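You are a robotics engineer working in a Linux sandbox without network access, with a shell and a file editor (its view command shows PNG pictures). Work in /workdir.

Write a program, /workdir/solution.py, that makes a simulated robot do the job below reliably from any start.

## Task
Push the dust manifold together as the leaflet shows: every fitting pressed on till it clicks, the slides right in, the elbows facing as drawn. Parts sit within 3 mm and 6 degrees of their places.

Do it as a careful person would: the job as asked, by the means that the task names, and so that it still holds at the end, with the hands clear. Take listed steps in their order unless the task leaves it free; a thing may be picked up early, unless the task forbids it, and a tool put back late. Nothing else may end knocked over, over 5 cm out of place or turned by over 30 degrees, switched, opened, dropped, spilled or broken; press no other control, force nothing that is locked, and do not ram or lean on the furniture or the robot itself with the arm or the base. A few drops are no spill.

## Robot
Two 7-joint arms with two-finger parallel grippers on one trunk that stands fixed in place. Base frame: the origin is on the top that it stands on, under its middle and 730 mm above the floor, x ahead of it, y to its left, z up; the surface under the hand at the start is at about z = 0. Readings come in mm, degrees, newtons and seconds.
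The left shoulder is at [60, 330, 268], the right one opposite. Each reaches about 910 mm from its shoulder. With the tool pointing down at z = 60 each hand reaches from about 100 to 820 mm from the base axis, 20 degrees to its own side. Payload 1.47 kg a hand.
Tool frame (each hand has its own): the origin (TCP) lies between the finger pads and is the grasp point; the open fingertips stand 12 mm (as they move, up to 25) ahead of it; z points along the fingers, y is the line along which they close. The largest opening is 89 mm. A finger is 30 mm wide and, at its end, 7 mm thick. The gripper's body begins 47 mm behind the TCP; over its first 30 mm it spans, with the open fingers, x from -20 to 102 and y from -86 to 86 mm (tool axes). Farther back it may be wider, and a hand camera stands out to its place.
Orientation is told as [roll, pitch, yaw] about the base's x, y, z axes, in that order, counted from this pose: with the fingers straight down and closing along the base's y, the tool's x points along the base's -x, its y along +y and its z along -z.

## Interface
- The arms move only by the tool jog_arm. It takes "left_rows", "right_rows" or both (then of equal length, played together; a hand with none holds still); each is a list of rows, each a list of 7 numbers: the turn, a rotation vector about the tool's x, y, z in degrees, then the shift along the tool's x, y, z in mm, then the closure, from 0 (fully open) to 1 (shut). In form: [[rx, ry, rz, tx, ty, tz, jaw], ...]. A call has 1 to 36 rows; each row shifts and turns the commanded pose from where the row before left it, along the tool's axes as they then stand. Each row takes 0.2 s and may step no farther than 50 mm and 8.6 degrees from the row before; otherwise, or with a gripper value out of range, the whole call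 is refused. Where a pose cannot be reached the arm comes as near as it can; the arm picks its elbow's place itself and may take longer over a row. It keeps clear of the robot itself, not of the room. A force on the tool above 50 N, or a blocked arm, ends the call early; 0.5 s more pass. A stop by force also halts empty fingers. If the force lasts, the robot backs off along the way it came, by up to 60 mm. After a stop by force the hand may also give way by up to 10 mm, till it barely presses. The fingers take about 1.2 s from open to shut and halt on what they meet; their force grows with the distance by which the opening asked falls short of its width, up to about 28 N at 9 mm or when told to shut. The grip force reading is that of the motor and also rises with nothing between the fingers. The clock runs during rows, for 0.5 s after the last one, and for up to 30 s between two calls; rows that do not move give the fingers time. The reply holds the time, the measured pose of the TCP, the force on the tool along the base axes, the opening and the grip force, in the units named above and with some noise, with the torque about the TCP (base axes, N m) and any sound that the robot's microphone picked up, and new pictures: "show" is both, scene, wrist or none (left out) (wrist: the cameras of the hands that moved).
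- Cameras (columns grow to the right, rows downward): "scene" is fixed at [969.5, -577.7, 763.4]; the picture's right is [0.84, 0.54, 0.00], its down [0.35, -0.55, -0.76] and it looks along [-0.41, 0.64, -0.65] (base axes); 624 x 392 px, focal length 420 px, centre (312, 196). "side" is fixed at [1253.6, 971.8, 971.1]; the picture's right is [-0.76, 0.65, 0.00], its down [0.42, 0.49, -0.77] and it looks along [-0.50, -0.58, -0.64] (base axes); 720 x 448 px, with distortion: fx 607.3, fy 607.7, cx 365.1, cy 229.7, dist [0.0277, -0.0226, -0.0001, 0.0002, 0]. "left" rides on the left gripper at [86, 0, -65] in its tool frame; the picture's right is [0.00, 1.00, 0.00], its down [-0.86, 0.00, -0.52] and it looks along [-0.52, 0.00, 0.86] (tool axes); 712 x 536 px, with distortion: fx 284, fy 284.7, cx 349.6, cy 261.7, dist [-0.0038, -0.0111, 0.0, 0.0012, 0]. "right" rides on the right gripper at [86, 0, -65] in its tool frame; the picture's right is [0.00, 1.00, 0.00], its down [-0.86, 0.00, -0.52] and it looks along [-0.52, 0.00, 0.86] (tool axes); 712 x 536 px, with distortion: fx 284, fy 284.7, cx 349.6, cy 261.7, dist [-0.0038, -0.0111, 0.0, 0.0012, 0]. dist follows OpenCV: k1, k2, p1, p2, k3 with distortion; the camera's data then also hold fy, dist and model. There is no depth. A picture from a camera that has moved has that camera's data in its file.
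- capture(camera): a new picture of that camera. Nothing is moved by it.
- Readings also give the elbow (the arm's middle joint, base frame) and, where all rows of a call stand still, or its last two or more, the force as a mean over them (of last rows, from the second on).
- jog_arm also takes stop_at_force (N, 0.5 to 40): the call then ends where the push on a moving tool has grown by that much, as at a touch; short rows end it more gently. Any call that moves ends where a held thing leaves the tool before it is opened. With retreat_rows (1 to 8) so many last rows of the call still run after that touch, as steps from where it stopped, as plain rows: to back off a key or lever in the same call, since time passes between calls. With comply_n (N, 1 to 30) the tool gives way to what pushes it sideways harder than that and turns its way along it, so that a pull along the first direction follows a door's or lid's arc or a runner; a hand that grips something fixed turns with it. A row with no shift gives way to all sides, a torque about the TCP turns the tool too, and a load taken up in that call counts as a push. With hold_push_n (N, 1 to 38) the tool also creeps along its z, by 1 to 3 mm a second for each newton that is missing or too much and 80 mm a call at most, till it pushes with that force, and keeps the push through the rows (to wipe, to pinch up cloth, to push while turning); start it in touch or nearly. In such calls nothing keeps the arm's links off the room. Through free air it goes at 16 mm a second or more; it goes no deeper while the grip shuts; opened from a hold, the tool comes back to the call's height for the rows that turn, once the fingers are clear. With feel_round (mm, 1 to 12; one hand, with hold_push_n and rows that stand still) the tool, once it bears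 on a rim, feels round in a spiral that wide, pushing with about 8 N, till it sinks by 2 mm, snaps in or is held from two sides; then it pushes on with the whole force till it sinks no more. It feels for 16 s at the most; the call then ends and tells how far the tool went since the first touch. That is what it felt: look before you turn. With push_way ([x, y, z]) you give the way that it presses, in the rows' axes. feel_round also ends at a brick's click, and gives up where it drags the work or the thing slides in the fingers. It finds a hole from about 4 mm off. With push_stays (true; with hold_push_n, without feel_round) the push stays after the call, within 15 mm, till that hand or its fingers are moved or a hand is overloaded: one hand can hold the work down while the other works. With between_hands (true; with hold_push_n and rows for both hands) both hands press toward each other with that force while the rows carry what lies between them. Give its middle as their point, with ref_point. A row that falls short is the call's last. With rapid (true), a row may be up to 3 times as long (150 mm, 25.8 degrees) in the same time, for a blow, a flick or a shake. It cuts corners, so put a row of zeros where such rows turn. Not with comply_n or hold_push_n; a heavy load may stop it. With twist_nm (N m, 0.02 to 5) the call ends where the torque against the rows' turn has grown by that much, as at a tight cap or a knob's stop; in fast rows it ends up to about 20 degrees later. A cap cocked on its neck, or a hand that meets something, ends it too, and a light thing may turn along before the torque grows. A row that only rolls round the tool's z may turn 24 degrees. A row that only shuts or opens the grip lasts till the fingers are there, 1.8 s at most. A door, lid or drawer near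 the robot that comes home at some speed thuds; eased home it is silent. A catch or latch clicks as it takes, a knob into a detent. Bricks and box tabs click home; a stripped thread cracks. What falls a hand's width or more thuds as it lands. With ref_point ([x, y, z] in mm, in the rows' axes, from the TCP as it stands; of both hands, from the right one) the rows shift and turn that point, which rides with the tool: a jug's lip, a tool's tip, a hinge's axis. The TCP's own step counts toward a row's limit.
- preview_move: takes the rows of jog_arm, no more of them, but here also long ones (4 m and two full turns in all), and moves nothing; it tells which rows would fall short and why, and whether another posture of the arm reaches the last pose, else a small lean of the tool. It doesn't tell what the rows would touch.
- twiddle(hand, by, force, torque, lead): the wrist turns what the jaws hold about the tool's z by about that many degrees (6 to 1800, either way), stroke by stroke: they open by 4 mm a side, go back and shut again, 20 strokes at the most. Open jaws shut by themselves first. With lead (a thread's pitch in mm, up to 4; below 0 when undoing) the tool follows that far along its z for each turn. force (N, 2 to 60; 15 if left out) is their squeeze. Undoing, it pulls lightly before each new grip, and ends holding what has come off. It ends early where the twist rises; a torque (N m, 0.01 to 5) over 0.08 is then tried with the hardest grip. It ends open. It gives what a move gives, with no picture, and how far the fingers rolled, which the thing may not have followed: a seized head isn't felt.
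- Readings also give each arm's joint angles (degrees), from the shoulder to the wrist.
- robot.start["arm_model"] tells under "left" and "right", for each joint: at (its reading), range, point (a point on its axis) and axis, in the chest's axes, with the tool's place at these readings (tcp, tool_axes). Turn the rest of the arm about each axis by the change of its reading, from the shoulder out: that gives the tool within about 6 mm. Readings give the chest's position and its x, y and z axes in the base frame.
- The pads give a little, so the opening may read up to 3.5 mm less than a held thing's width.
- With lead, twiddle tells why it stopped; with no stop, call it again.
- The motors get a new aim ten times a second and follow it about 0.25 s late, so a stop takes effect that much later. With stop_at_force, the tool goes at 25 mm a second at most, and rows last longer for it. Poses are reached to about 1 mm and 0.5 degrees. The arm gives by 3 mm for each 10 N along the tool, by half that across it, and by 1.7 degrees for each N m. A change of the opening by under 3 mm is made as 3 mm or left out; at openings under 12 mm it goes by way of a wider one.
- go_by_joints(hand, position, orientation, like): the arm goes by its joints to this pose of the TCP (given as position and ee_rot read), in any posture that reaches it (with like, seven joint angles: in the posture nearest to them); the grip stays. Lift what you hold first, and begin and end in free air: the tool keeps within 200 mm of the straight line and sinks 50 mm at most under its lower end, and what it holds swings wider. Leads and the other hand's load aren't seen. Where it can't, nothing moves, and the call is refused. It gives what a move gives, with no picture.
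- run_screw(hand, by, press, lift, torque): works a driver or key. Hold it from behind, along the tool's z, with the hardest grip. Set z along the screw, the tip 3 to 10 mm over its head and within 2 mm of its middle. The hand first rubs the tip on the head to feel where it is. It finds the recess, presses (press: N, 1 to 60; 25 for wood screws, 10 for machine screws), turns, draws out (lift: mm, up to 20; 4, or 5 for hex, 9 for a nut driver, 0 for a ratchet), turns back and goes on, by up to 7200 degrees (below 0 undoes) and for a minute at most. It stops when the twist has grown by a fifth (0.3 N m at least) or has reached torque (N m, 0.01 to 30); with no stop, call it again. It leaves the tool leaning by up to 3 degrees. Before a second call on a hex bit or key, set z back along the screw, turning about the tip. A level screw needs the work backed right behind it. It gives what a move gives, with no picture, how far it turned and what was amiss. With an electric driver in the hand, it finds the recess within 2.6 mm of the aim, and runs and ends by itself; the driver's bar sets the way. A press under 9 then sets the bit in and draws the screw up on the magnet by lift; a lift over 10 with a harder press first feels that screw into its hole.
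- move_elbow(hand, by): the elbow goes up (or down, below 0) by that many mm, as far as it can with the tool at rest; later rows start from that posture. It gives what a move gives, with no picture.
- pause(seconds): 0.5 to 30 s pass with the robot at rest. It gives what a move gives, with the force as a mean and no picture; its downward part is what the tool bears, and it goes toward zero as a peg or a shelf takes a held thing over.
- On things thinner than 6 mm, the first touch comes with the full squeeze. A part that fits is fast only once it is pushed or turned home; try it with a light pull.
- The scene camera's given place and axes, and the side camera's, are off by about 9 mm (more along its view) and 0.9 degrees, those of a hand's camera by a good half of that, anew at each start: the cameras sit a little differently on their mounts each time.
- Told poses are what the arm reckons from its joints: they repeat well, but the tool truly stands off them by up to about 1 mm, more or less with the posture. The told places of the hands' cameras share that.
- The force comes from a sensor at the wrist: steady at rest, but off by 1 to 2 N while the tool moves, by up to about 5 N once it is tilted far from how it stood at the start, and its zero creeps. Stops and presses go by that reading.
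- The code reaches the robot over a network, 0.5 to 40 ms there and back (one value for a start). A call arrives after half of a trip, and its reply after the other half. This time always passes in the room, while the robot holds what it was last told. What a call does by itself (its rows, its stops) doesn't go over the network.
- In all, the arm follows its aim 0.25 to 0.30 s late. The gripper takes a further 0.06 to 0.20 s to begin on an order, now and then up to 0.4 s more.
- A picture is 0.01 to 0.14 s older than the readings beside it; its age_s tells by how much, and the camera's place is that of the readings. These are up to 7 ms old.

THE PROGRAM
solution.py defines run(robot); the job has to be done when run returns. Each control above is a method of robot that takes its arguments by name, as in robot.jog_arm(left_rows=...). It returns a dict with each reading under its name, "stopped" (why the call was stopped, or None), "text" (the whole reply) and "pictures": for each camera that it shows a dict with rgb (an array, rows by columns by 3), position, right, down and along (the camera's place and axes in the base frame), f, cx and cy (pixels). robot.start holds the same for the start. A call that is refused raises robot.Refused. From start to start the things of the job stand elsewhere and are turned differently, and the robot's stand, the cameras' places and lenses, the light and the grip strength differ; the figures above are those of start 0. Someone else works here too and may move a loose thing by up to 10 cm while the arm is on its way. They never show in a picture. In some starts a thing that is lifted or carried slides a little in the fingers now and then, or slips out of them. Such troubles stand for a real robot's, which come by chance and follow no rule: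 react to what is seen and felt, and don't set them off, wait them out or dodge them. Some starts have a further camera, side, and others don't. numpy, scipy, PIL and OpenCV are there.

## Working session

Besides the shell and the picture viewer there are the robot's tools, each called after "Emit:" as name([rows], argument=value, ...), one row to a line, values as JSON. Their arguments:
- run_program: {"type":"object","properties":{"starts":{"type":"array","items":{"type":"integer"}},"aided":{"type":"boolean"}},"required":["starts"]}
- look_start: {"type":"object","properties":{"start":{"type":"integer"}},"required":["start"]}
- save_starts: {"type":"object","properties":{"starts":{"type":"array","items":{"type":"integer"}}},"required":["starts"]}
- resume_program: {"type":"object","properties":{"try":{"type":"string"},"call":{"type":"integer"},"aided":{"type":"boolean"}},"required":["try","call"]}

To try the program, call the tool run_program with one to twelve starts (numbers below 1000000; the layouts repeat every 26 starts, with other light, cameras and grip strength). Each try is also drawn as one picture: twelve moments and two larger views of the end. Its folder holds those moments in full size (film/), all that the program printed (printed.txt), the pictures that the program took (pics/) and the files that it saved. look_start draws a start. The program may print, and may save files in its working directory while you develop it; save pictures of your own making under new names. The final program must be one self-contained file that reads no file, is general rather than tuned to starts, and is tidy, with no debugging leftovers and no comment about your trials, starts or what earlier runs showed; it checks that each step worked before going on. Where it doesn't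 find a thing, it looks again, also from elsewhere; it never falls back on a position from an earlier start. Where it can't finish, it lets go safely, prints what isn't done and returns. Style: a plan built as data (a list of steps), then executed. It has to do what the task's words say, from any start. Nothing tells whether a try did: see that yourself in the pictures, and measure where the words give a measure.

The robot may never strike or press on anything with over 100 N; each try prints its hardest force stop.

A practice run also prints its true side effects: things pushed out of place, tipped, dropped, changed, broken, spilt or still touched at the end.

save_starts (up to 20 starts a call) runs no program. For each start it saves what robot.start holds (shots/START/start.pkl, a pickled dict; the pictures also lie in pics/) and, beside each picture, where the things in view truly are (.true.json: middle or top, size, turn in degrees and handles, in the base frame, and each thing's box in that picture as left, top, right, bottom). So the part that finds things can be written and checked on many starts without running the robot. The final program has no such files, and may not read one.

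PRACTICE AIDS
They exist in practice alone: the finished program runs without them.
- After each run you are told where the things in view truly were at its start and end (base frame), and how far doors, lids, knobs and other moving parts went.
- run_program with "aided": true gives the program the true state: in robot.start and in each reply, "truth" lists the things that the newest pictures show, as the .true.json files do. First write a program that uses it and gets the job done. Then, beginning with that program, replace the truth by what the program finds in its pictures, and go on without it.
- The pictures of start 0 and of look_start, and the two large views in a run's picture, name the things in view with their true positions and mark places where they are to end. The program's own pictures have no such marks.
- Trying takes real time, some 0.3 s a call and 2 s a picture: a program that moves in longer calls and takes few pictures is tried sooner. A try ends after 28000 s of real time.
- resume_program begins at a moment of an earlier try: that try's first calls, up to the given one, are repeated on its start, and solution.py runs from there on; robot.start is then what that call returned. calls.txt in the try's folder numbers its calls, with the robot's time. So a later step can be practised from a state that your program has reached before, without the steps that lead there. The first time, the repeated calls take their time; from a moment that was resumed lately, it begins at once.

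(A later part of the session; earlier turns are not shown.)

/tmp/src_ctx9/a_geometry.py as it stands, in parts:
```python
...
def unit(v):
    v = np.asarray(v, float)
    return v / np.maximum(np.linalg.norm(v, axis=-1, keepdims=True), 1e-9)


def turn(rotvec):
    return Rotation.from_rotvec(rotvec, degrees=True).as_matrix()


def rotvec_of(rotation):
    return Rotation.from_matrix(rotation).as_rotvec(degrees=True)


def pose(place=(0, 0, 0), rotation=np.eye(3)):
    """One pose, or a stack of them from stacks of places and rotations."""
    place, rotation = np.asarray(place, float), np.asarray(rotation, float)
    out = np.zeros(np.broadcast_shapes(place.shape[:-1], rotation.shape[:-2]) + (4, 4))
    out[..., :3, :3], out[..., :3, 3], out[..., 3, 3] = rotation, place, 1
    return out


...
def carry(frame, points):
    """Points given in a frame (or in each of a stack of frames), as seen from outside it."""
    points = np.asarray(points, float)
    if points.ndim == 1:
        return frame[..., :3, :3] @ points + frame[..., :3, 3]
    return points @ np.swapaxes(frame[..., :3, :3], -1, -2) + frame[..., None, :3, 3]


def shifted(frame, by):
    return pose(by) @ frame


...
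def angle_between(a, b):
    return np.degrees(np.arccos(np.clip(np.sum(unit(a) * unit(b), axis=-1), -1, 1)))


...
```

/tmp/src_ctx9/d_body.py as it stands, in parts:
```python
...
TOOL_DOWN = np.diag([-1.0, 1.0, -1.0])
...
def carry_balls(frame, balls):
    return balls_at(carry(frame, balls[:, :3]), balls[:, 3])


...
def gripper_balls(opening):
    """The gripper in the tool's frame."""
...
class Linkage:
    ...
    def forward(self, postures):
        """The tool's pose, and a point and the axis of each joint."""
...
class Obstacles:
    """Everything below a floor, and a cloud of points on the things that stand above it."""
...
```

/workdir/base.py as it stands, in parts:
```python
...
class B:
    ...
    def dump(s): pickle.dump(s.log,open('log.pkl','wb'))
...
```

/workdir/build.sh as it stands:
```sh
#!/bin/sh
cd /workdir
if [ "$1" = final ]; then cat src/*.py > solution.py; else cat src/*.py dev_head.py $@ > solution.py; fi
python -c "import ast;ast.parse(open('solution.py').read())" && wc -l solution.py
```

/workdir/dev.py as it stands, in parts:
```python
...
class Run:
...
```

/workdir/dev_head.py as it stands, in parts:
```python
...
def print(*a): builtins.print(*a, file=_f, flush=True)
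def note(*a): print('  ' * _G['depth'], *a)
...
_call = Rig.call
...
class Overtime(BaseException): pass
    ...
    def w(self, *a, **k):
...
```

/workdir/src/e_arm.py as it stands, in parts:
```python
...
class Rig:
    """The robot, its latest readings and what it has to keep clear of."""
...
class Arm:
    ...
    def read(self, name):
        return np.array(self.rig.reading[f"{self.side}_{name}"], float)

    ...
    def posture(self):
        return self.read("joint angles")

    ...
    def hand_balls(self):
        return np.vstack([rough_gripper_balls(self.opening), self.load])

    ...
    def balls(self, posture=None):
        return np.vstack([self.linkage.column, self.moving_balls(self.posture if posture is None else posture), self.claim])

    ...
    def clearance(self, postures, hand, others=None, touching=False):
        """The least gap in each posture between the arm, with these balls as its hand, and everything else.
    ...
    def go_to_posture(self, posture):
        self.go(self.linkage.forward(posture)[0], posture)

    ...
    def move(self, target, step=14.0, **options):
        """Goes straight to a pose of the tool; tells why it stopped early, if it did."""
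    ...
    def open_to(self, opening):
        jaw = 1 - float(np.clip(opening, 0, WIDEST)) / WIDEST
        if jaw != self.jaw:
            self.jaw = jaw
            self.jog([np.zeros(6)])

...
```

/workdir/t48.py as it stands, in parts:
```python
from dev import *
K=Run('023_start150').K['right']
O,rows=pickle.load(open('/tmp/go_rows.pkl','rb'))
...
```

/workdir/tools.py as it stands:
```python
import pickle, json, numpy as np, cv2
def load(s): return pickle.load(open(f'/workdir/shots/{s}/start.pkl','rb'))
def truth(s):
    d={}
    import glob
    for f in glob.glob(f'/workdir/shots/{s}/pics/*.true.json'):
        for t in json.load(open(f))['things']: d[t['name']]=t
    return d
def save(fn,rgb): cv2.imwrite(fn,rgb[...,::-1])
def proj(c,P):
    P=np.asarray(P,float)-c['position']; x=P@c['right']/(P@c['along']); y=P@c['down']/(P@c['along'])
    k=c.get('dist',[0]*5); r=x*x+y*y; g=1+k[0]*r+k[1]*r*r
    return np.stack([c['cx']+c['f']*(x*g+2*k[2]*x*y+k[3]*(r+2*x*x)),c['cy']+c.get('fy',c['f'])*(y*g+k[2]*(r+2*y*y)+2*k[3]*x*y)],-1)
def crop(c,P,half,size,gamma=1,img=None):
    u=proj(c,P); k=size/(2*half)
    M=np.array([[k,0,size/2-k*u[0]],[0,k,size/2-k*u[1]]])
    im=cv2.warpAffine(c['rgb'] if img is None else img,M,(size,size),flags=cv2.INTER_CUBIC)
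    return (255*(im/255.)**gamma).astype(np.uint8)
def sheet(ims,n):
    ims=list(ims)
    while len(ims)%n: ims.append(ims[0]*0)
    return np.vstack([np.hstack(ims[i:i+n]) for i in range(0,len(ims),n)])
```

```bash
cd /workdir && export OMP_NUM_THREADS=1 OPENBLAS_NUM_THREADS=1 && sed -n 827,832p runs/028_start159/calls.txt; cat runs/029_start159/calls.txt | tail -6; cat runs/029_start157/calls.txt | tail -6; cat > t53.py <<'P'
from dev import *
for d in ('028_start157','028_start159'):
    R=Run(d); last=None
    for n,p in R.pics.items():
        for t in p['truth'] or []:
            if 'leaf' in t['name'] and (t['centre'],t['yaw'])!=last: last=(t['centre'],t['yaw']); print(d,n,p['calls'],last)
    for n in (130,131) if '157' in d else (142,143):
        r=R.pics[n]['reading']; print(n,r['left_joint angles'],r['right_joint angles'],r['right_position'])
P
python t53.py; ls runs/028_start159/film
```

```text
827 1143.1 s jog_arm
828 1143.1 s capture
829 1144.5 s go_by_joints
830 1150.2 s go_by_joints
831 1151.1 s go_by_joints
832 1154.1 s jog_arm
9 18.9 s go_by_joints
10 23.4 s go_by_joints
11 28.0 s go_by_joints
12 28.0 s capture
13 32.6 s go_by_joints
14 32.6 s capture
9 16.7 s go_by_joints
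10 20.3 s go_by_joints
11 23.9 s go_by_joints
12 23.9 s capture
13 27.6 s go_by_joints
14 27.6 s capture
028_start157 1 3 ([254.0, 314.0, 133.0], 89.0)
028_start157 136 770 ([261.0, 312.0, 133.0], 90.0)
130 [-27.5, 48.0, 12.3, 72.6, -15.5, 44.7, -72.4] [29.7, -10.3, -0.7, 42.5, -0.8, 99.8, -144.3] [369.0, -164.4, 788.4]
131 [7.3, 25.3, 19.7, 106.9, 39.8, 40.6, 30.4] [29.7, -10.3, -0.7, 42.5, -0.8, 99.8, -144.3] [369.0, -164.4, 788.4]
028_start159 1 4 ([163.0, -18.0, 133.0], 91.0)
028_start159 165 967 ([163.0, -22.0, 133.0], 91.0)
028_start159 181 1054 ([163.0, -21.0, 133.0], 91.0)
142 [15.3, 7.9, 12.1, 129.3, -29.6, 67.7, 144.7] [25.5, -9.6, 5.4, 41.1, 3.6, 100.6, 4.4] [348.0, -129.6, 788.6]
143 [56.6, 52.9, 23.2, 64.6, -68.3, 104.8, -51.5] [21.9, 26.1, -40.4, 98.5, 59.4, 109.7, 72.6] [520.4, -222.9, 250.9]
00_0s.png
01_54s.png
02_117s.png
03_186s.png
04_262s.png
05_404s.png
06_552s.png
07_795s.png
08_929s.png
09_1143s.png
10_1341s.png
11_1604s.png
```

```bash
cd /workdir && export OMP_NUM_THREADS=1 OPENBLAS_NUM_THREADS=1 && cat > t54.py <<'P'
from dev import *
import re
def feat(K,q0,g,w):
    T,P,A=K.forward(np.linspace(q0,g,30)); tz=T[:,2,3]; wr=P[:,5,2]; low=tz[[0,-1]].min(); drop=low-tz[0]
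    H=carry_balls(T,gripper_balls(w)); hl=(H[...,2]-H[...,3]).min(1); cam=carry(T,np.array([[94.,0,-83]]))[:,0,2]
    return 'tilt %3.0f %3.0f tcp %3.0f %3.0f min %3.0f wrist %3.0f %3.0f v %4.0f w-low %3.0f | hand-low %4.0f %4.0f | cam %3.0f %3.0f vcam %4.0f | elbow %3.0f %3.0f'%(*angle_between(T[[0,-1],:3,2],-Z),tz[0],tz[-1],tz.min(),wr[0],wr[-1],wr[0]+drop-wr.min(),wr.min()-low,hl[0]-tz[0],hl.min()-low,cam[0],cam[-1],cam[0]+drop-cam.min(),*P[[0,-1],3,2])
for d in sorted(glob.glob('runs/028*')+glob.glob('runs/026*')):
    R=Run(d.split('/')[1]); pic=None
    for l in open(d+'/log.txt'):
        if m:=re.search(r'PIC (\d+) (\w+)',l): pic=int(m.group(1)); side=m.group(2)
        elif re.search(r' go_ | jog ',l): pic=None
        elif (m:=re.search(r'nothing moved \[(.*?)\]',l)) and pic and R.pics[pic]['holder']==side:
            r=R.pics[pic]['reading']; print(d[-3:],R.pics[pic]['part'][-6:],feat(R.K[side],np.array(r[side+'_joint angles']),np.array(m.group(1).split(),float),r[side+'_opening']))
P
python t54.py
```

```text
139  elbow tilt  28  32 tcp 114 209 min 114 wrist 300 443 v    0 w-low 186 | hand-low  -32  -32 | cam 189 230 vcam    0 | elbow 367 517
147 daptor tilt  25  76 tcp 115 282 min 114 wrist 311 392 v    0 w-low 195 | hand-low  -28  -31 | cam 150 393 vcam    0 | elbow 398 553
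156  slide tilt  30  54 tcp 115 237 min 115 wrist 309 363 v    0 w-low 194 | hand-low  -29  -29 | cam 140 352 vcam    0 | elbow 419 486
156  riser tilt  19  74 tcp 113 342 min 113 wrist 366 451 v    0 w-low 253 | hand-low  -28  -28 | cam 160 455 vcam    0 | elbow 561 549
157  riser tilt  24  47 tcp 115 176 min 115 wrist 339 338 v    2 w-low 223 | hand-low  -33  -33 | cam 162 173 vcam    8 | elbow 533 515
158 e gate tilt  14  43 tcp 113 156 min 113 wrist 360 347 v   17 w-low 230 | hand-low  -27  -27 | cam 216 243 vcam    0 | elbow 548 538
158  riser tilt   5  89 tcp 103 271 min  90 wrist 345 324 v   21 w-low 222 | hand-low  -27  -42 | cam 177 367 vcam   55 | elbow 503 472
```

```bash
cd /workdir && export OMP_NUM_THREADS=1 OPENBLAS_NUM_THREADS=1 && cat > x5.py <<'P'

def run(robot):
    rig=Rig(robot); rig.obstacles=Obstacles([],floor=5); rng=np.random.default_rng(5); out=[]
    a,o=rig.arms[1],rig.arms[0]
    o.go_to_posture(np.array([-30,-10,0,42,0,100,o.posture[6]]))
    holding=abs(robot.start['right_position'][0]*10)%1e9>0 and HOLD(robot)
    cap=[t for t in robot.start['truth'] if 'cap' in t['name']][0]['centre']
    T=pose((cap[0],cap[1],120),TOOL_DOWN); a.go(T); a.open_to(55)
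    if holding:
        a.move(shifted(T,-87*Z),step=8); a.open_to(0); a.move(T,step=8)
    else: a.open_to(42)
    note('holding',holding,a.opening)
    rig.obstacles=Obstacles([],floor=60)
    def go(g,tag):
        T=a.linkage.forward(g)[0]; q0=a.posture; t=rig.reading['t']; t0=time.time()
        try: r=_call(rig,'go_by_joints',hand='right',position=T[:3,3].tolist(),orientation=Rotation.from_matrix(T[:3,:3]@TOOL_DOWN).as_euler('xyz',True).tolist(),like=g.tolist())
        except Halt as e: r='REF'
        out.append((q0,g,a.posture,rig.reading['t']-t,r,tag,time.time()-t0,a.opening)); pickle.dump(out,open('go.pkl','wb'))
    t0=time.time()
    while time.time()-t0<480:
        q0=a.posture; scale=rng.choice([.3,.6,1])
        g=rng.uniform((-45,7,-30,50,-150,-40,-160),(5,45,30,125,150,110,160))
        if rng.random()<.5: g[4]=rng.normal(0,15); g[5]=180-g[1]-g[3]+rng.normal(0,10); scale=1
        g=q0+(g-q0)*scale
        line=np.linspace(q0,g,20); P=a.linkage.forward(line)[0][:,:3,3]
        if a.clearance(line[1:],a.hand_balls(),o.balls()).min()<10 or P[-1,2]>450 or P[:,2].min()<P[[0,-1],2].min()-30 or np.linalg.norm(P-np.linspace(P[0],P[-1],20),axis=1).max()>130: continue
        go(g,'r')
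        if holding and a.opening<20: break
def HOLD(robot): return [t for t in robot.start['truth'] if 'chamber' in t['name']][0]['centre'][1]>0
P
./build.sh x5.py
```

```text
2597 solution.py
```

Emit:
run_program(starts=[156,159], aided=true)

```text
start 156: the program ran to its end; ended at 476 s after 209 calls; force stops 0; side effects: dust cap is still touched; picture: runs/030_start156/film.png
truly, at the start (base frame, mm): dust manifold chamber middle [445.0, 135.0, 39.0], turned 87.0 degrees; red gate slide middle [613.0, -107.0, 20.0], turned 85.0 degrees; yellow gate slide middle [625.0, -267.0, 20.0], turned -118.0 degrees; blue gate slide middle [602.0, -178.0, 20.0], turned 81.0 degrees; red blast gate middle [451.0, -187.0, 31.0], turned -87.0 degrees; large riser pipe middle [501.0, 430.0, 31.0], turned 79.0 degrees; large pipe elbow middle [531.0, 501.0, 41.0], turned 88.0 degrees; yellow blast gate middle [387.0, -314.0, 27.0], turned -142.0 degrees; medium riser pipe middle [405.0, 423.0, 27.0], turned -123.0 degrees; medium pipe elbow middle [634.0, 259.0, 17.0], turned -49.0 degrees; blue blast gate middle [505.0, -288.0, 31.0], turned 129.0 degrees; small riser pipe middle [401.0, 568.0, 23.0], turned -6.0 degrees; small pipe elbow middle [644.0, 550.0, 23.0], turned -103.0 degrees; green blanking cap middle [372.0, -219.0, 19.0], turned 112.0 degrees; vacuum hose adaptor middle [511.0, -93.0, 31.0], turned 148.0 degrees; pipe fitting board middle [529.0, 447.0, 11.0], turned 88.0 degrees
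truly, at the end (base frame, mm): dust manifold chamber middle [445.0, 135.0, 39.0], turned 87.0 degrees; red gate slide middle [613.0, -107.0, 20.0], turned 85.0 degrees; yellow gate slide middle [625.0, -267.0, 20.0], turned -118.0 degrees; blue gate slide middle [602.0, -178.0, 20.0], turned 81.0 degrees; red blast gate middle [451.0, -187.0, 31.0], turned -87.0 degrees; large riser pipe middle [501.0, 430.0, 31.0], turned 79.0 degrees; large pipe elbow middle [531.0, 501.0, 41.0], turned 88.0 degrees; yellow blast gate middle [387.0, -314.0, 27.0], turned -142.0 degrees; medium riser pipe middle [405.0, 423.0, 27.0], turned -123.0 degrees; medium pipe elbow middle [634.0, 259.0, 17.0], turned -49.0 degrees; blue blast gate middle [505.0, -288.0, 31.0], turned 129.0 degrees; small riser pipe middle [401.0, 568.0, 23.0], turned -6.0 degrees; small pipe elbow middle [644.0, 550.0, 23.0], turned -103.0 degrees; green blanking cap middle [324.0, -735.0, 316.0], turned 121.0 degrees; vacuum hose adaptor middle [512.0, -91.0, 32.0], turned 113.0 degrees; black star knob middle [365.0, -655.0, 14.0], turned -90.0 degrees

start 159: the program ran to its end; ended at 752 s after 294 calls; force stops 0; side effects: none; picture: runs/030_start159/film.png
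truly, at the start (base frame, mm): dust manifold chamber middle [423.0, -30.0, 39.0], turned 90.0 degrees; red gate slide middle [613.0, -275.0, 20.0], turned -84.0 degrees; yellow gate slide middle [575.0, -416.0, 20.0], turned 28.0 degrees; blue gate slide middle [543.0, -343.0, 20.0], turned 86.0 degrees; red blast gate middle [446.0, -337.0, 31.0], turned 86.0 degrees; large riser pipe middle [426.0, 260.0, 30.0], turned -160.0 degrees; large pipe elbow middle [382.0, 338.0, 29.0], turned -49.0 degrees; yellow blast gate middle [452.0, -252.0, 31.0], turned 86.0 degrees; medium riser pipe middle [332.0, 194.0, 26.0], turned 158.0 degrees; medium pipe elbow middle [497.0, 220.0, 26.0], turned 79.0 degrees; blue blast gate middle [455.0, -457.0, 31.0], turned -50.0 degrees; small riser pipe middle [351.0, 294.0, 23.0], turned 140.0 degrees; small pipe elbow middle [538.0, 411.0, 23.0], turned 176.0 degrees; green blanking cap middle [306.0, -269.0, 19.0], turned -84.0 degrees; vacuum hose adaptor middle [338.0, -428.0, 32.0], turned -62.0 degrees; pipe fitting board middle [448.0, 308.0, 11.0], turned 93.0 degrees
truly, at the end (base frame, mm): dust manifold chamber middle [423.0, -30.0, 39.0], turned 90.0 degrees; red gate slide middle [613.0, -275.0, 20.0], turned -84.0 degrees; yellow gate slide middle [575.0, -416.0, 20.0], turned 27.0 degrees; blue gate slide middle [543.0, -343.0, 20.0], turned 86.0 degrees; red blast gate middle [446.0, -337.0, 31.0], turned 86.0 degrees; large riser pipe middle [426.0, 260.0, 30.0], turned -160.0 degrees; large pipe elbow middle [382.0, 338.0, 29.0], turned -49.0 degrees; yellow blast gate middle [452.0, -252.0, 31.0], turned 86.0 degrees; medium riser pipe middle [332.0, 194.0, 26.0], turned 158.0 degrees; medium pipe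 elbow middle [497.0, 220.0, 26.0], turned 79.0 degrees; blue blast gate middle [455.0, -457.0, 31.0], turned -50.0 degrees; small riser pipe middle [351.0, 294.0, 23.0], turned 140.0 degrees; small pipe elbow middle [538.0, 411.0, 23.0], turned 176.0 degrees; green blanking cap middle [306.0, -269.0, 19.0], turned -85.0 degrees; vacuum hose adaptor middle [338.0, -428.0, 32.0], turned -62.0 degrees; blast gate board middle [451.0, -337.0, 5.0], turned 86.0 degrees
```

```bash
cd /workdir && export OMP_NUM_THREADS=1 OPENBLAS_NUM_THREADS=1 && grep -h holding runs/030*/log.txt; cat > t55.py <<'P'
from dev import *
K=Run('023_start150').K['right']
for d in ('156','159'):
    O=pickle.load(open(f'runs/030_start{d}/go.pkl','rb'))
    y=np.array([o[4]=='REF' or abs(o[2]-o[1]).max()>35 for o in O]); print(d,len(O),y.sum(),sum(o[4]=='REF' for o in O),O[-1][-1],set(o[4] for o in O))
    F=[K.forward(np.linspace(o[0],o[1],30)) for o in O]
    T=np.array([f[0] for f in F]); P=np.array([f[1] for f in F]); tz=T[:,:,2,3]; low=tz[:,[0,-1]].min(1); w=P[:,:,5,2]; tilt=np.degrees(np.arccos(-T[:,:,2,2]))
    rel=T[:,:,:3,:3]@np.swapaxes(T[:,:1,:3,:3],-1,-2); tip=np.degrees(np.arccos(np.clip(rel[:,:,2,2],-1,1)))
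    f=dict(v=w[:,0]+low-tz[:,0]-w.min(1),wlow=w.min(1)-low,dtilt=tilt.max(1)-tilt[:,0],tiltover=tilt.max(1)-tilt[:,[0,-1]].max(1),tip=tip.max(1),tipend=tip[:,-1],tipover=tip.max(1)-tip[:,-1],rel=(w-tz)[:,0]-(w-tz).min(1),dz=tz[:,-1]-tz[:,0],dq=np.array([abs(o[0]-o[1]).max() for o in O]),tilt1=tilt[:,-1],tilt0=tilt[:,0])
    if y.any():
      for k,v in f.items():
        best=min((min(((v>c)!=y).sum(),((v<c)!=y).sum()),c) for c in np.unique(v)); print('  %-8s errors %d at %.0f'%(k,*best),np.percentile(v[y],[5,50,95]).round(),np.percentile(v[~y],[5,50,95]).round())
P
python t55.py
```

```text
 holding True 42.0
 holding False 42.1
156 202 27 27 42.3 {None, 'REF'}
  v        errors 26 at -163 [-156.    0.   27.] [-70.   0.  69.]
  wlow     errors 27 at 12 [114. 182. 241.] [ 97. 208. 251.]
  dtilt    errors 27 at 0 [ 0.  0. 34.] [ 0.  2. 52.]
  tiltover errors 25 at 0 [0. 0. 1.] [0. 0. 0.]
  tip      errors 23 at 91 [40. 66. 98.] [10. 31. 85.]
  tipend   errors 25 at 91 [36. 58. 93.] [ 9. 31. 84.]
  tipover  errors 20 at 5 [ 0.  1. 28.] [0. 0. 3.]
  rel      errors 27 at 0 [  0.   0. 108.] [  0.   2. 116.]
  dz       errors 25 at -254 [-263.   24.  211.] [-211.    4.  183.]
  dq       errors 26 at 293 [ 60. 103. 232.] [ 22.  66. 192.]
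  tilt1    errors 26 at 4 [ 8. 22. 71.] [ 6. 22. 74.]
  tilt0    errors 27 at 0 [15. 48. 77.] [ 6. 22. 74.]
159 289 5 1 42.1 {None, 'REF', 'stopped (left hand): the arm was blocked (upper arm on something outside); the commanded pose is now the measured one'}
  v        errors 5 at -185 [-123.    0.  134.] [-91.   0.  71.]
  wlow     errors 5 at 31 [ 57. 219. 237.] [105. 219. 251.]
  dtilt    errors 4 at 76 [ 0.  1. 80.] [ 0.  2. 48.]
  tiltover errors 5 at 0 [0. 0. 5.] [0. 0. 0.]
  tip      errors 4 at 131 [ 41.  80. 139.] [11. 33. 86.]
  tipend   errors 4 at 131 [ 41.  80. 138.] [10. 32. 83.]
  tipover  errors 5 at 0 [0. 0. 1.] [0. 0. 6.]
  rel      errors 4 at 200 [  0.  39. 261.] [  0.   2. 108.]
  dz       errors 5 at -278 [-201.  152.  203.] [-206.   -1.  200.]
  dq       errors 5 at 13 [ 90. 110. 172.] [ 23.  70. 216.]
  tilt1    errors 4 at 85 [ 10.  31. 117.] [ 6. 22. 74.]
  tilt0    errors 5 at 0 [30. 33. 66.] [ 6. 22. 74.]
```

```bash
cd /workdir && export OMP_NUM_THREADS=1 OPENBLAS_NUM_THREADS=1 && cat > t55.py <<'P'
from dev import *
K=Run('023_start150').K['right']
O=pickle.load(open(f'runs/030_start156/go.pkl','rb'))
y=np.array([o[4]=='REF' for o in O])
F=[K.forward(np.linspace(o[0],o[1],30)) for o in O]
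T=np.array([f[0] for f in F]); P=np.array([f[1] for f in F]); tz=T[:,:,2,3]; low=tz[:,[0,-1]].min(1); w=P[:,:,5,2]; tilt=np.degrees(np.arccos(-T[:,:,2,2]))
Rm=T[:,:,:3,:3]; rel=Rm@np.swapaxes(Rm[:,:1],-1,-2); tip=np.degrees(np.arccos(np.clip(rel[:,:,2,2],-1,1)))
rel1=Rm@np.swapaxes(Rm[:,-1:],-1,-2); tip1=np.degrees(np.arccos(np.clip(rel1[:,:,2,2],-1,1)))
S=np.array([turn(np.linspace(0,1,30)[:,None]*rotvec_of(r[-1]@r[0].T))@r[0] for r in Rm])
dev=np.array([np.linalg.norm(rotvec_of(r@np.swapaxes(s,1,2)),axis=1) for r,s in zip(Rm,S)])
devup=angle_between(Rm[:,:,2,:],S[:,:,2,:])
f=dict(tip=tip.max(1),tipend=tip[:,-1],tipover=tip.max(1)-tip[:,-1],dev=dev.max(1),devup=devup.max(1),both=np.minimum(tip,tip1).max(1),sum=(tip+tip1).max(1)-tip[:,-1],rot=np.linalg.norm(rotvec_of(rel[:,-1]),axis=1),
  path=angle_between(Rm[:,1:,2,:],Rm[:,:-1,2,:]).sum(1))
for k,v in f.items():
    best=min((min(((v>c)!=y).sum(),((v<c)!=y).sum()),c) for c in np.unique(v)); print('  %-8s errors %d at %.0f'%(k,*best),np.percentile(v[y],[0,5,50,95]).round(),np.percentile(v[~y],[5,50,95,100]).round())
for i in np.argsort(-f['tip'])[:75:]:
    if y[i] or f['tip'][i]>55: print(int(y[i]),'t %.1f/%.1f real %.2f'%(O[i][3],.9+abs(O[i][0]-O[i][1]).max()/54,O[i][6]),*('%s %3.0f'%(k,v[i]) for k,v in f.items() if k not in('path','tipover')),'tilt',tilt[i,[0,-1]].round(),'z',tz[i,[0,-1]].round())
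P
python t55.py
```

```text
  tip      errors 23 at 91 [38. 40. 66. 98.] [10. 31. 85. 97.]
  tipend   errors 25 at 91 [ 9. 36. 58. 93.] [ 9. 31. 84. 97.]
  tipover  errors 20 at 5 [ 0.  0.  1. 28.] [0. 0. 3. 9.]
  dev      errors 24 at 175 [  3.   6.  21. 178.] [  1.   5. 175. 180.]
  devup    errors 18 at 36 [ 3.  6. 19. 99.] [ 0.  4. 23. 43.]
  both     errors 19 at 47 [23. 24. 44. 69.] [ 6. 18. 44. 56.]
  sum      errors 13 at 25 [ 2.  7. 32. 69.] [ 0.  2. 21. 34.]
  rot      errors 21 at 166 [ 59.  65. 134. 177.] [ 21.  76. 154. 174.]
  path     errors 14 at 96 [ 48.  52. 111. 156.] [ 12.  39.  93. 131.]
1 t 0.0/3.6 real 0.30 tip 105 tipend 105 dev 176 devup 101 both  74 sum  51 rot 146 tilt [20. 85.] z [136. 289.]
1 t 0.0/3.1 real 0.23 tip  98 tipend  92 dev 177 devup 104 both  69 sum  48 rot 174 tilt [63. 31.] z [219. 380.]
0 t 3.7/3.1 real 4.62 tip  97 tipend  97 dev  21 devup  21 both  55 sum  13 rot 104 tilt [75. 31.] z [433. 133.]
1 t 0.0/3.9 real 0.43 tip  97 tipend  87 dev 177 devup  95 both  63 sum  45 rot 171 tilt [73. 16.] z [415. 209.]
1 t 0.0/2.8 real 0.32 tip  95 tipend  94 dev  18 devup  18 both  69 sum  46 rot 175 tilt [36. 59.] z [352. 231.]
1 t 0.0/4.0 real 0.23 tip  94 tipend  68 dev 177 devup  89 both  58 sum  69 rot 165 tilt [81. 20.] z [162. 392.]
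0 t 2.4/1.9 real 2.34 tip  92 tipend  92 dev   9 devup   7 both  47 sum   3 rot  97 tilt [21. 81.] z [314. 162.]
1 t 0.0/2.8 real 0.17 tip  91 tipend  91 dev   9 devup   9 both  53 sum  18 rot 135 tilt [42. 50.] z [395. 239.]
0 t 2.4/2.0 real 2.08 tip  91 tipend  91 dev   8 devup   3 both  45 sum   0 rot  94 tilt [79. 54.] z [433. 188.]
0 t 3.8/3.2 real 4.33 tip  88 tipend  88 dev  22 devup  19 both  53 sum  23 rot 133 tilt [ 7. 81.] z [184. 363.]
1 t 0.0/2.6 real 0.48 tip  88 tipend  82 dev  21 devup  19 both  58 sum  38 rot 162 tilt [79.  3.] z [433. 178.]
0 t 4.3/4.1 real 4.88 tip  87 tipend  87 dev  41 devup  29 both  56 sum  33 rot 137 tilt [ 7. 82.] z [415. 279.]
0 t 3.3/2.7 real 2.91 tip  87 tipend  87 dev   9 devup   6 both  47 sum   8 rot 132 tilt [65. 43.] z [324. 111.]
0 t 2.9/1.8 real 3.48 tip  86 tipend  86 dev   9 devup   9 both  43 sum   2 rot  86 tilt [82. 35.] z [364. 363.]
0 t 2.6/2.6 real 2.27 tip  85 tipend  85 dev   3 devup   1 both  42 sum   1 rot  89 tilt [42. 65.] z [395. 394.]
0 t 4.3/4.2 real 5.26 tip  85 tipend  80 dev  24 devup  19 both  55 sum  34 rot 153 tilt [62. 18.] z [402. 335.]
0 t 2.6/2.4 real 2.70 tip  85 tipend  85 dev  14 devup   6 both  44 sum   6 rot 105 tilt [12. 74.] z [209. 376.]
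0 t 3.0/2.7 real 3.07 tip  84 tipend  84 dev  23 devup   8 both  42 sum   4 rot 102 tilt [21. 73.] z [302. 402.]
0 t 2.8/2.6 real 3.63 tip  83 tipend  83 dev   9 devup   8 both  45 sum  10 rot 112 tilt [ 9. 75.] z [179. 309.]
1 t 0.0/2.4 real 0.22 tip  82 tipend  82 dev  18 devup  18 both  51 sum  19 rot 108 tilt [48. 35.] z [293. 381.]
0 t 3.5/2.1 real 3.06 tip  81 tipend  81 dev   6 devup   6 both  45 sum   9 rot 131 tilt [42. 79.] z [352. 432.]
1 t 0.0/5.1 real 0.33 tip  81 tipend  52 dev 177 devup  73 both  57 sum  74 rot 116 tilt [51. 15.] z [123. 199.]
0 t 1.9/2.0 real 2.33 tip  81 tipend  81 dev  11 devup  10 both  41 sum   1 rot  81 tilt [82. 34.] z [279. 163.]
0 t 1.8/1.6 real 1.58 tip  79 tipend  79 dev   7 devup   7 both  40 sum   2 rot  81 tilt [81. 12.] z [162. 292.]
0 t 3.0/2.6 real 3.34 tip  78 tipend  78 dev  20 devup  18 both  44 sum  13 rot  87 tilt [10. 82.] z [244. 364.]
0 t 2.7/2.3 real 2.92 tip  77 tipend  77 dev  14 devup  13 both  43 sum  10 rot  91 tilt [82. 17.] z [443. 258.]
0 t 2.9/2.5 real 3.11 tip  76 tipend  76 dev   8 devup   8 both  39 sum   3 rot  80 tilt [44. 58.] z [153. 246.]
0 t 2.2/2.0 real 2.68 tip  76 tipend  76 dev   5 devup   5 both  39 sum   3 rot  83 tilt [23. 75.] z [449. 433.]
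0 t 3.4/2.7 real 3.50 tip  76 tipend  76 dev  15 devup  15 both  37 sum   0 rot 117 tilt [65. 12.] z [393. 187.]
0 t 3.0/3.1 real 3.20 tip  74 tipend  74 dev  14 devup  13 both  37 sum   0 rot 106 tilt [64. 72.] z [438. 415.]
1 t 0.0/3.4 real 0.49 tip  73 tipend  73 dev  32 devup  32 both  51 sum  31 rot  90 tilt [39. 73.] z [122. 327.]
1 t 0.0/2.8 real 0.26 tip  71 tipend  70 dev   8 devup   8 both  48 sum  28 rot 168 tilt [54. 17.] z [302. 163.]
0 t 1.8/2.0 real 1.81 tip  70 tipend  70 dev   3 devup   1 both  34 sum   1 rot  73 tilt [60. 26.] z [307. 298.]
1 t 0.0/2.7 real 0.25 tip  70 tipend  65 dev 179 devup  75 both  51 sum  40 rot 178 tilt [63.  7.] z [219. 298.]
0 t 4.7/2.7 real 4.26 tip  69 tipend  69 dev  23 devup  14 both  36 sum   5 rot  74 tilt [69. 16.] z [337. 353.]
0 t 3.5/3.4 real 2.66 tip  67 tipend  67 dev  22 devup  17 both  37 sum  12 rot 130 tilt [17. 70.] z [424. 324.]
1 t 0.0/2.7 real 0.26 tip  67 tipend  67 dev  22 devup  20 both  44 sum  23 rot  98 tilt [63. 16.] z [219. 262.]
1 t 0.0/2.0 real 0.24 tip  66 tipend  66 dev  10 devup  10 both  40 sum  16 rot 115 tilt [55. 12.] z [299. 174.]
0 t 2.6/2.4 real 3.55 tip  66 tipend  66 dev  11 devup  10 both  35 sum   5 rot  70 tilt [30. 80.] z [173. 348.]
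0 t 2.9/2.0 real 2.57 tip  66 tipend  66 dev  11 devup   5 both  33 sum   2 rot  71 tilt [73. 17.] z [415. 205.]
0 t 4.2/2.8 real 3.48 tip  66 tipend  66 dev   6 devup   5 both  39 sum  14 rot 155 tilt [21. 49.] z [179. 238.]
0 t 2.4/2.4 real 2.98 tip  64 tipend  64 dev  11 devup   5 both  32 sum   2 rot  74 tilt [74. 14.] z [339. 371.]
0 t 2.5/2.4 real 2.82 tip  63 tipend  63 dev  15 devup   7 both  32 sum   2 rot  78 tilt [53. 19.] z [302. 419.]
0 t 3.8/3.1 real 4.11 tip  63 tipend  63 dev  26 devup  14 both  39 sum  19 rot 111 tilt [63. 17.] z [219. 271.]
0 t 4.2/2.8 real 3.30 tip  63 tipend  63 dev  22 devup  20 both  40 sum  18 rot  78 tilt [54.  9.] z [187. 259.]
0 t 2.4/2.3 real 2.20 tip  62 tipend  62 dev   8 devup   8 both  35 sum   8 rot  87 tilt [21. 43.] z [165. 425.]
1 t 0.0/5.2 real 0.29 tip  60 tipend  43 dev 175 devup  43 both  25 sum  39 rot 140 tilt [51. 24.] z [414. 148.]
1 t 0.0/3.7 real 0.26 tip  60 tipend  54 dev  24 devup  23 both  41 sum  32 rot 114 tilt [44. 14.] z [189. 212.]
0 t 2.5/2.1 real 2.35 tip  58 tipend  58 dev   6 devup   5 both  32 sum   7 rot 105 tilt [51. 14.] z [123. 128.]
1 t 0.0/2.1 real 0.24 tip  58 tipend  58 dev   6 devup   5 both  32 sum   8 rot  99 tilt [14. 45.] z [371. 383.]
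0 t 6.0/5.6 real 5.12 tip  57 tipend  53 dev 177 devup  43 both  40 sum  30 rot  84 tilt [38. 15.] z [200. 278.]
1 t 0.0/4.5 real 0.29 tip  57 tipend  37 dev 179 devup  44 both  24 sum  40 rot 134 tilt [46. 20.] z [181. 395.]
0 t 2.4/2.2 real 2.68 tip  56 tipend  56 dev   6 devup   6 both  31 sum   7 rot  93 tilt [17. 48.] z [257. 316.]
0 t 2.3/2.0 real 2.44 tip  56 tipend  56 dev   6 devup   6 both  30 sum   5 rot  80 tilt [ 0. 56.] z [120. 254.]
0 t 2.8/2.4 real 3.25 tip  56 tipend  56 dev  17 devup  11 both  31 sum  10 rot  77 tilt [26. 64.] z [381. 438.]
0 t 2.5/2.3 real 3.25 tip  55 tipend  55 dev  17 devup  10 both  29 sum   4 rot  60 tilt [17. 46.] z [271. 182.]
1 t 0.0/4.9 real 0.48 tip  55 tipend  38 dev 174 devup  64 both  46 sum  57 rot 179 tilt [32. 22.] z [283. 256.]
1 t 0.0/2.6 real 0.22 tip  54 tipend  54 dev  13 devup  13 both  31 sum  10 rot  72 tilt [56. 18.] z [253. 130.]
1 t 0.0/2.4 real 0.18 tip  53 tipend  53 dev   9 devup   6 both  31 sum  10 rot 132 tilt [65. 16.] z [324. 304.]
1 t 0.0/4.0 real 0.25 tip  51 tipend  51 dev   8 devup   8 both  38 sum  27 rot 170 tilt [23. 29.] z [449. 173.]
```

```bash
cd /workdir && export OMP_NUM_THREADS=1 OPENBLAS_NUM_THREADS=1 && cat > t56.py <<'P'
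exec(open('t55.py').read().split("f=dict")[0])
U=Rm[:,:,2,:]; s=np.linspace(0,1,30)
def score(v): return min((int(((v>c)!=y).sum()),round(float(c),1)) for c in np.unique(v))
def arc(u):
    a,b=u[0],u[-1]; G=turn(np.linspace(0,1,60)[:,None]*unit(np.cross(a,b))*angle_between(a,b))@a
    return np.degrees(np.arccos(np.clip((u@G.T).max(1),-1,1))).max()
f={'tip1over':tip1.max(1)-tip1[:,0],'lin':(tip-s*tip[:,-1:]).max(1),'lin1':(tip1-(1-s)*tip1[:,:1]).max(1),'arc':np.array([arc(u) for u in U]),'abslin':abs(tip-s*tip[:,-1:]).max(1)}
for i,n in enumerate('xyz'):
    e=np.degrees(np.arcsin(U[:,:,i])); f[n+'up']=e.max(1)-e[:,[0,-1]].max(1); f[n+'dn']=e[:,[0,-1]].min(1)-e.min(1); f[n+'both']=np.maximum(f[n+'up'],f[n+'dn']); f[n+'max']=abs(e).max(1); f[n+'chg']=abs(e[:,-1]-e[:,0]); f[n+'rise']=e.max(1)-e[:,0]; f[n+'fall']=e[:,0]-e.min(1)
f['all']=np.max([f[n+'both'] for n in 'xyz'],0)
up=Rm[:,:,:,:]@U[:,:1,:,None]; f['upworld']=np.array([arc(u[...,0]) for u in up])
for n,p in (('cam',(94,0,-83)),('tip',(0,0,40)),('side',(0,86,-60)),('side2',(0,-86,-60))):
    z=carry(T.reshape(-1,4,4),np.array([p],float))[:,0,2].reshape(len(T),-1); f[n+'v']=z[:,0]+low-tz[:,0]-z.min(1); f[n+'low']=low-z.min(1)
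for k,v in sorted(f.items(),key=lambda kv:score(kv[1]))[:9]: print(k,score(v),np.percentile(v[y],[0,10,50,95]).round(),np.percentile(v[~y],[5,50,90,100]).round())
v=f['arc']
for i in np.argsort(-v)[:60]: print(int(y[i]),'arc %.0f tipend %.0f'%(v[i],tip[i,-1]),'t %.1f/%.1f'%(O[i][3],.9+abs(O[i][0]-O[i][1]).max()/54),end=' | ')
print(); 
for i in np.flatnonzero(y&(v<16)): print(O[i][0].round(),O[i][1].round(),v[i].round())
P
python t56.py
```

```text
arc (13, 30.3) [ 7. 17. 34. 60.] [ 0.  6. 20. 44.]
xup (17, 11.3) [ 0.  0. 10. 35.] [ 0.  0.  5. 25.]
lin (18, 22.3) [ 0.  1. 14. 48.] [ 0.  1.  9. 27.]
abslin (18, 22.3) [ 0.  2. 14. 48.] [ 0.  2.  9. 27.]
all (18, 27.8) [ 1.  8. 20. 50.] [ 0.  4. 14. 35.]
upworld (18, 32.7) [ 2.  6. 22. 78.] [ 0.  3. 19. 57.]
xboth (20, 13.5) [ 0.  2. 14. 41.] [ 0.  0.  8. 35.]
lin1 (20, 14.2) [ 2.  6. 11. 33.] [ 0.  1.  9. 35.]
yboth (20, 14.4) [ 0.  1. 15. 46.] [ 0.  0. 11. 28.]
1 arc 66 tipend 105 t 0.0/3.6 | 1 arc 60 tipend 92 t 0.0/3.1 | 1 arc 60 tipend 94 t 0.0/2.8 | 1 arc 55 tipend 52 t 0.0/5.1 | 1 arc 54 tipend 68 t 0.0/4.0 | 1 arc 53 tipend 87 t 0.0/3.9 | 1 arc 47 tipend 82 t 0.0/2.6 | 1 arc 44 tipend 38 t 0.0/4.9 | 0 arc 44 tipend 80 t 4.3/4.2 | 1 arc 43 tipend 65 t 0.0/2.7 | 0 arc 42 tipend 87 t 4.3/4.1 | 1 arc 40 tipend 73 t 0.0/3.4 | 1 arc 38 tipend 9 t 0.0/6.5 | 1 arc 37 tipend 70 t 0.0/2.8 | 0 arc 36 tipend 88 t 3.8/3.2 | 1 arc 34 tipend 91 t 0.0/2.8 | 1 arc 34 tipend 54 t 0.0/3.7 | 1 arc 33 tipend 82 t 0.0/2.4 | 0 arc 33 tipend 53 t 6.0/5.6 | 1 arc 32 tipend 67 t 0.0/2.7 | 1 arc 32 tipend 42 t 0.0/3.4 | 1 arc 31 tipend 51 t 0.0/4.0 | 0 arc 30 tipend 97 t 3.7/3.1 | 0 arc 27 tipend 63 t 3.8/3.1 | 0 arc 26 tipend 63 t 4.2/2.8 | 1 arc 26 tipend 66 t 0.0/2.0 | 1 arc 25 tipend 43 t 0.0/5.2 | 0 arc 25 tipend 78 t 3.0/2.6 | 0 arc 24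 tipend 66 t 4.2/2.8 | 0 arc 24 tipend 50 t 2.9/2.4 | 0 arc 24 tipend 35 t 4.1/4.0 | 0 arc 22 tipend 83 t 2.8/2.6 | 0 arc 22 tipend 28 t 3.2/3.0 | 0 arc 22 tipend 42 t 3.3/3.4 | 0 arc 22 tipend 77 t 2.7/2.3 | 0 arc 22 tipend 81 t 3.5/2.1 | 0 arc 21 tipend 87 t 3.3/2.7 | 1 arc 21 tipend 36 t 0.0/2.6 | 0 arc 20 tipend 67 t 3.5/3.4 | 1 arc 20 tipend 37 t 0.0/4.5 | 0 arc 20 tipend 53 t 3.1/2.6 | 0 arc 19 tipend 42 t 2.9/2.9 | 0 arc 19 tipend 33 t 3.9/3.9 | 0 arc 18 tipend 48 t 5.7/5.6 | 0 arc 18 tipend 54 t 3.4/2.1 | 1 arc 18 tipend 53 t 0.0/2.4 | 0 arc 18 tipend 85 t 2.6/2.4 | 0 arc 17 tipend 56 t 2.8/2.4 | 0 arc 17 tipend 62 t 2.4/2.3 | 1 arc 17 tipend 54 t 0.0/2.6 | 1 arc 17 tipend 58 t 0.0/2.1 | 0 arc 16 tipend 45 t 3.3/2.3 | 0 arc 16 tipend 27 t 3.7/3.7 | 0 arc 16 tipend 28 t 3.1/3.1 | 0 arc 16 tipend 50 t 3.6/2.8 | 0 arc 16 tipend 28 t 2.9/2.4 | 0 arc 15 tipend 58 t 2.5/2.1 | 0 arc 15 tipend 37 t 3.5/3.5 | 0 arc 15 tipend 31 t 3.8/3.0 | 0 arc 15 tipend 56 t 2.4/2.2 | 
[-33.  27.  59. 108.  87. -13.  38.] [-27.  25.  47.  95.  51.  15.  15.] 7.0
[ -22.   32.   -1.   58.   -8.   90. -138.] [-15.  27.   8.  63.  24.  74. -69.] 12.0
```

```bash
cd /workdir && export OMP_NUM_THREADS=1 OPENBLAS_NUM_THREADS=1 && cat > t57.py <<'P'
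from dev import *
K=Run('023_start150').K['right']
for d in ('159','156'):
    O=[o for o in pickle.load(open(f'runs/030_start{d}/go.pkl','rb')) if not o[4] and abs(o[2]-o[1]).max()<35]
    D=np.array([abs(o[2]-o[0]).max() for o in O]); t=np.array([o[3] for o in O])
    c=np.polyfit(D,t,1)
    for _ in range(5):
        r=t-np.polyval(c,D); k=r<np.percentile(r,60); c=np.polyfit(D[k],t[k],1)
    r=t-np.polyval(c,D); print(d,c,np.histogram(r,np.arange(-.3,2.6,.1))[0])
    print(np.percentile([abs(o[2]-o[1]).max() for o in O],[25,50,75,90,100]))
P
python t57.py; cat > t58.py <<'P'
exec(open('t56.py').read().split("for k,v in sorted")[0])
D=np.array([abs(o[2]-o[0]).max() for o in O]); r=np.array([o[3] for o in O])-(.85+D*.0188)
for i in np.flatnonzero((y&(f['arc']<33))|(~y&((r>.95)|(f['arc']>29)))):
    print(int(y[i]),'%.1f'%r[i] if not y[i] else '---','arc %2.0f'%f['arc'][i],O[i][0].round().astype(int),(O[i][1]-O[i][0]).round().astype(int),'tip',tip[i,[7,14,22,29]].round().astype(int),'tilt',tilt[i,[0,14,29]].round().astype(int),'z',tz[i,[0,14,29]].round().astype(int),'w',w[i,[0,14,29]].round().astype(int))
P
python t58.py
```

```text
159 [0.02 0.76] [  0   0  78 130  29   9   0   0   0   1   9  26   1   0   0   0   0   0   0   0   0   0   0   0   0   0   0   0]
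[0.63 1.37 2.38 3.59 8.25]
156 [0.02 0.81] [ 0  1 53 43 12  9  5  7  4  6 16 11  1  1  1  0  2  2  0  0  0  0  0  1  0  0  0  0]
[0.67 1.36 2.45 3.5  6.  ]
1 --- arc  7 [-33  27  59 108  87 -13  38] [  6  -2 -12 -13 -36  28 -23] tip [11 22 35 45] tilt [56 64 64] z [253 320 368] w [408 431 460]
1 --- arc 17 [-33  27  59 108  87 -13  38] [ -3  -7 -34   9 -92  41  15] tip [13 25 40 54] tilt [56 49 18] z [253 227 130] w [408 367 342]
1 --- arc 32 [-29  27  25 103  84  32  20] [ -4 -17 -43  -2 -97  43 -35] tip [24 44 59 67] tilt [63 32 16] z [219 215 262] w [362 423 505]
1 --- arc 20 [-34  28  -3 100  68  30  77] [  -8    0    0  -48  -82   84 -194] tip [37 56 47 37] tilt [46 26 20] z [181 275 395] w [354 493 642]
0 1.4 arc 22 [-21  27   0  73  41  65  10] [ -3  -4 -10  10  65 -48  60] tip [19 39 62 81] tilt [42 67 79] z [352 426 432] w [524 513 501]
0 1.4 arc 26 [-32  35   4 100  51 -14  32] [ 11   7 -30 -46 -25 104  94] tip [22 40 56 63] tilt [54 36  9] z [187 213 259] w [289 384 507]
1 --- arc 12 [ -22   32   -1   58   -8   90 -138] [  7  -5   9   6  33 -15  68] tip [11 21 31 39] tilt [ 9 12 32] z [325 344 392] w [568 575 583]
1 --- arc 33 [ -26   35   -8   72  -46   64 -132] [ 23  -9  11   0  61 -13  79] tip [27 51 72 82] tilt [48 26 35] z [293 302 381] w [457 499 544]
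1 --- arc 26 [-10  28   6  88  56  20  72] [  6   8 -20 -11 -59  43 -59] tip [21 40 57 66] tilt [55 31 12] z [299 226 174] w [419 412 411]
0 1.0 arc 16 [-31  20 -11 112  54  11  16] [ 12  -6  22 -21 -51  66  77] tip [14 26 38 45] tilt [42 29  6] z [195 235 280] w [353 432 527]
1 --- arc 21 [ -6  25   0  78 -39  60 -49] [  4  -2 -10 -21  56  52  92] tip [18 31 37 36] tilt [40 14 17] z [339 350 409] w [512 585 660]
0 1.2 arc 11 [-21  15  14 105  82  81  23] [-11  15 -18 -41 -47  -9 -46] tip [21 43 66 86] tilt [82 59 35] z [364 350 363] w [435 491 551]
0 0.2 arc 42 [ -29   19  -26   63    2  102 -143] [ 13 -10  22  61 -61   6 174] tip [19 40 66 87] tilt [ 7 44 82] z [415 304 279] w [663 518 372]
1 --- arc 17 [-30  25  -1  63 -10  84 -59] [ -3   3  -5   7  47 -35  62] tip [15 30 46 58] tilt [14 23 45] z [371 363 383] w [600 564 526]
1 --- arc 32 [-15  34 -24  94   0  35 -68] [-12   1   1 -23  48  41 134] tip [19 34 42 42] tilt [23 13 33] z [148 180 262] w [350 408 472]
0 1.4 arc 24 [-16  33 -11  87  17  41 -89] [-16   3  -2  -3  42 -20 103] tip [17 35 53 66] tilt [21 35 49] z [179 209 238] w [384 379 374]
1 --- arc 18 [-17  28  -1  90  80 -11  25] [ -9  -7  26  -7 -74  82 -32] tip [12 26 41 53] tilt [65 53 16] z [324 347 304] w [411 467 532]
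0 1.4 arc 18 [-34  18  -3  84  35  63 -84] [ -7  -5  -1   4 -55  12 -63] tip [17 32 46 54] tilt [36 13 21] z [352 320 332] w [538 548 558]
1 --- arc 25 [-34  17   0  82 -50  63 -93] [ -5  15  30  12  59   2 234] tip [42 60 46 43] tilt [51 16 24] z [414 234 148] w [558 466 383]
0 2.1 arc 14 [-15  39  14  73  73  -2 -64] [ -8  -5 -41 -19 -42  95  82] tip [10 25 48 69] tilt [69 55 16] z [337 370 353] w [414 488 588]
0 0.6 arc 36 [-16  20  -6  97   5  70  64] [  10    3   -1   -4   76   24 -122] tip [21 43 67 88] tilt [ 7 41 81] z [184 225 363] w [438 437 436]
0 0.1 arc 44 [ -8  20  -8  85  68  60 -67] [-21 -11  30   7 -52  22 178] tip [35 65 84 80] tilt [62 43 18] z [402 367 335] w [519 544 571]
1 --- arc 31 [-25  10   1  75 -18  82  93] [  -9   29   -9    2   -9  -23 -170] tip [19 36 49 51] tilt [23 25 29] z [449 322 173] w [658 534 386]
0 0.6 arc 30 [-27  17  -5  89 -77  74  54] [ -6  13  -2   8 118 -15 -78] tip [31 59 84 97] tilt [75 20 31] z [433 201 133] w [514 438 357]
0 0.4 arc 33 [-19  28   9  92  38  61  97] [   0   -6   19  -11  -42   33 -251] tip [33 53 56 53] tilt [38 26 15] z [200 234 278] w [404 466 534]
```

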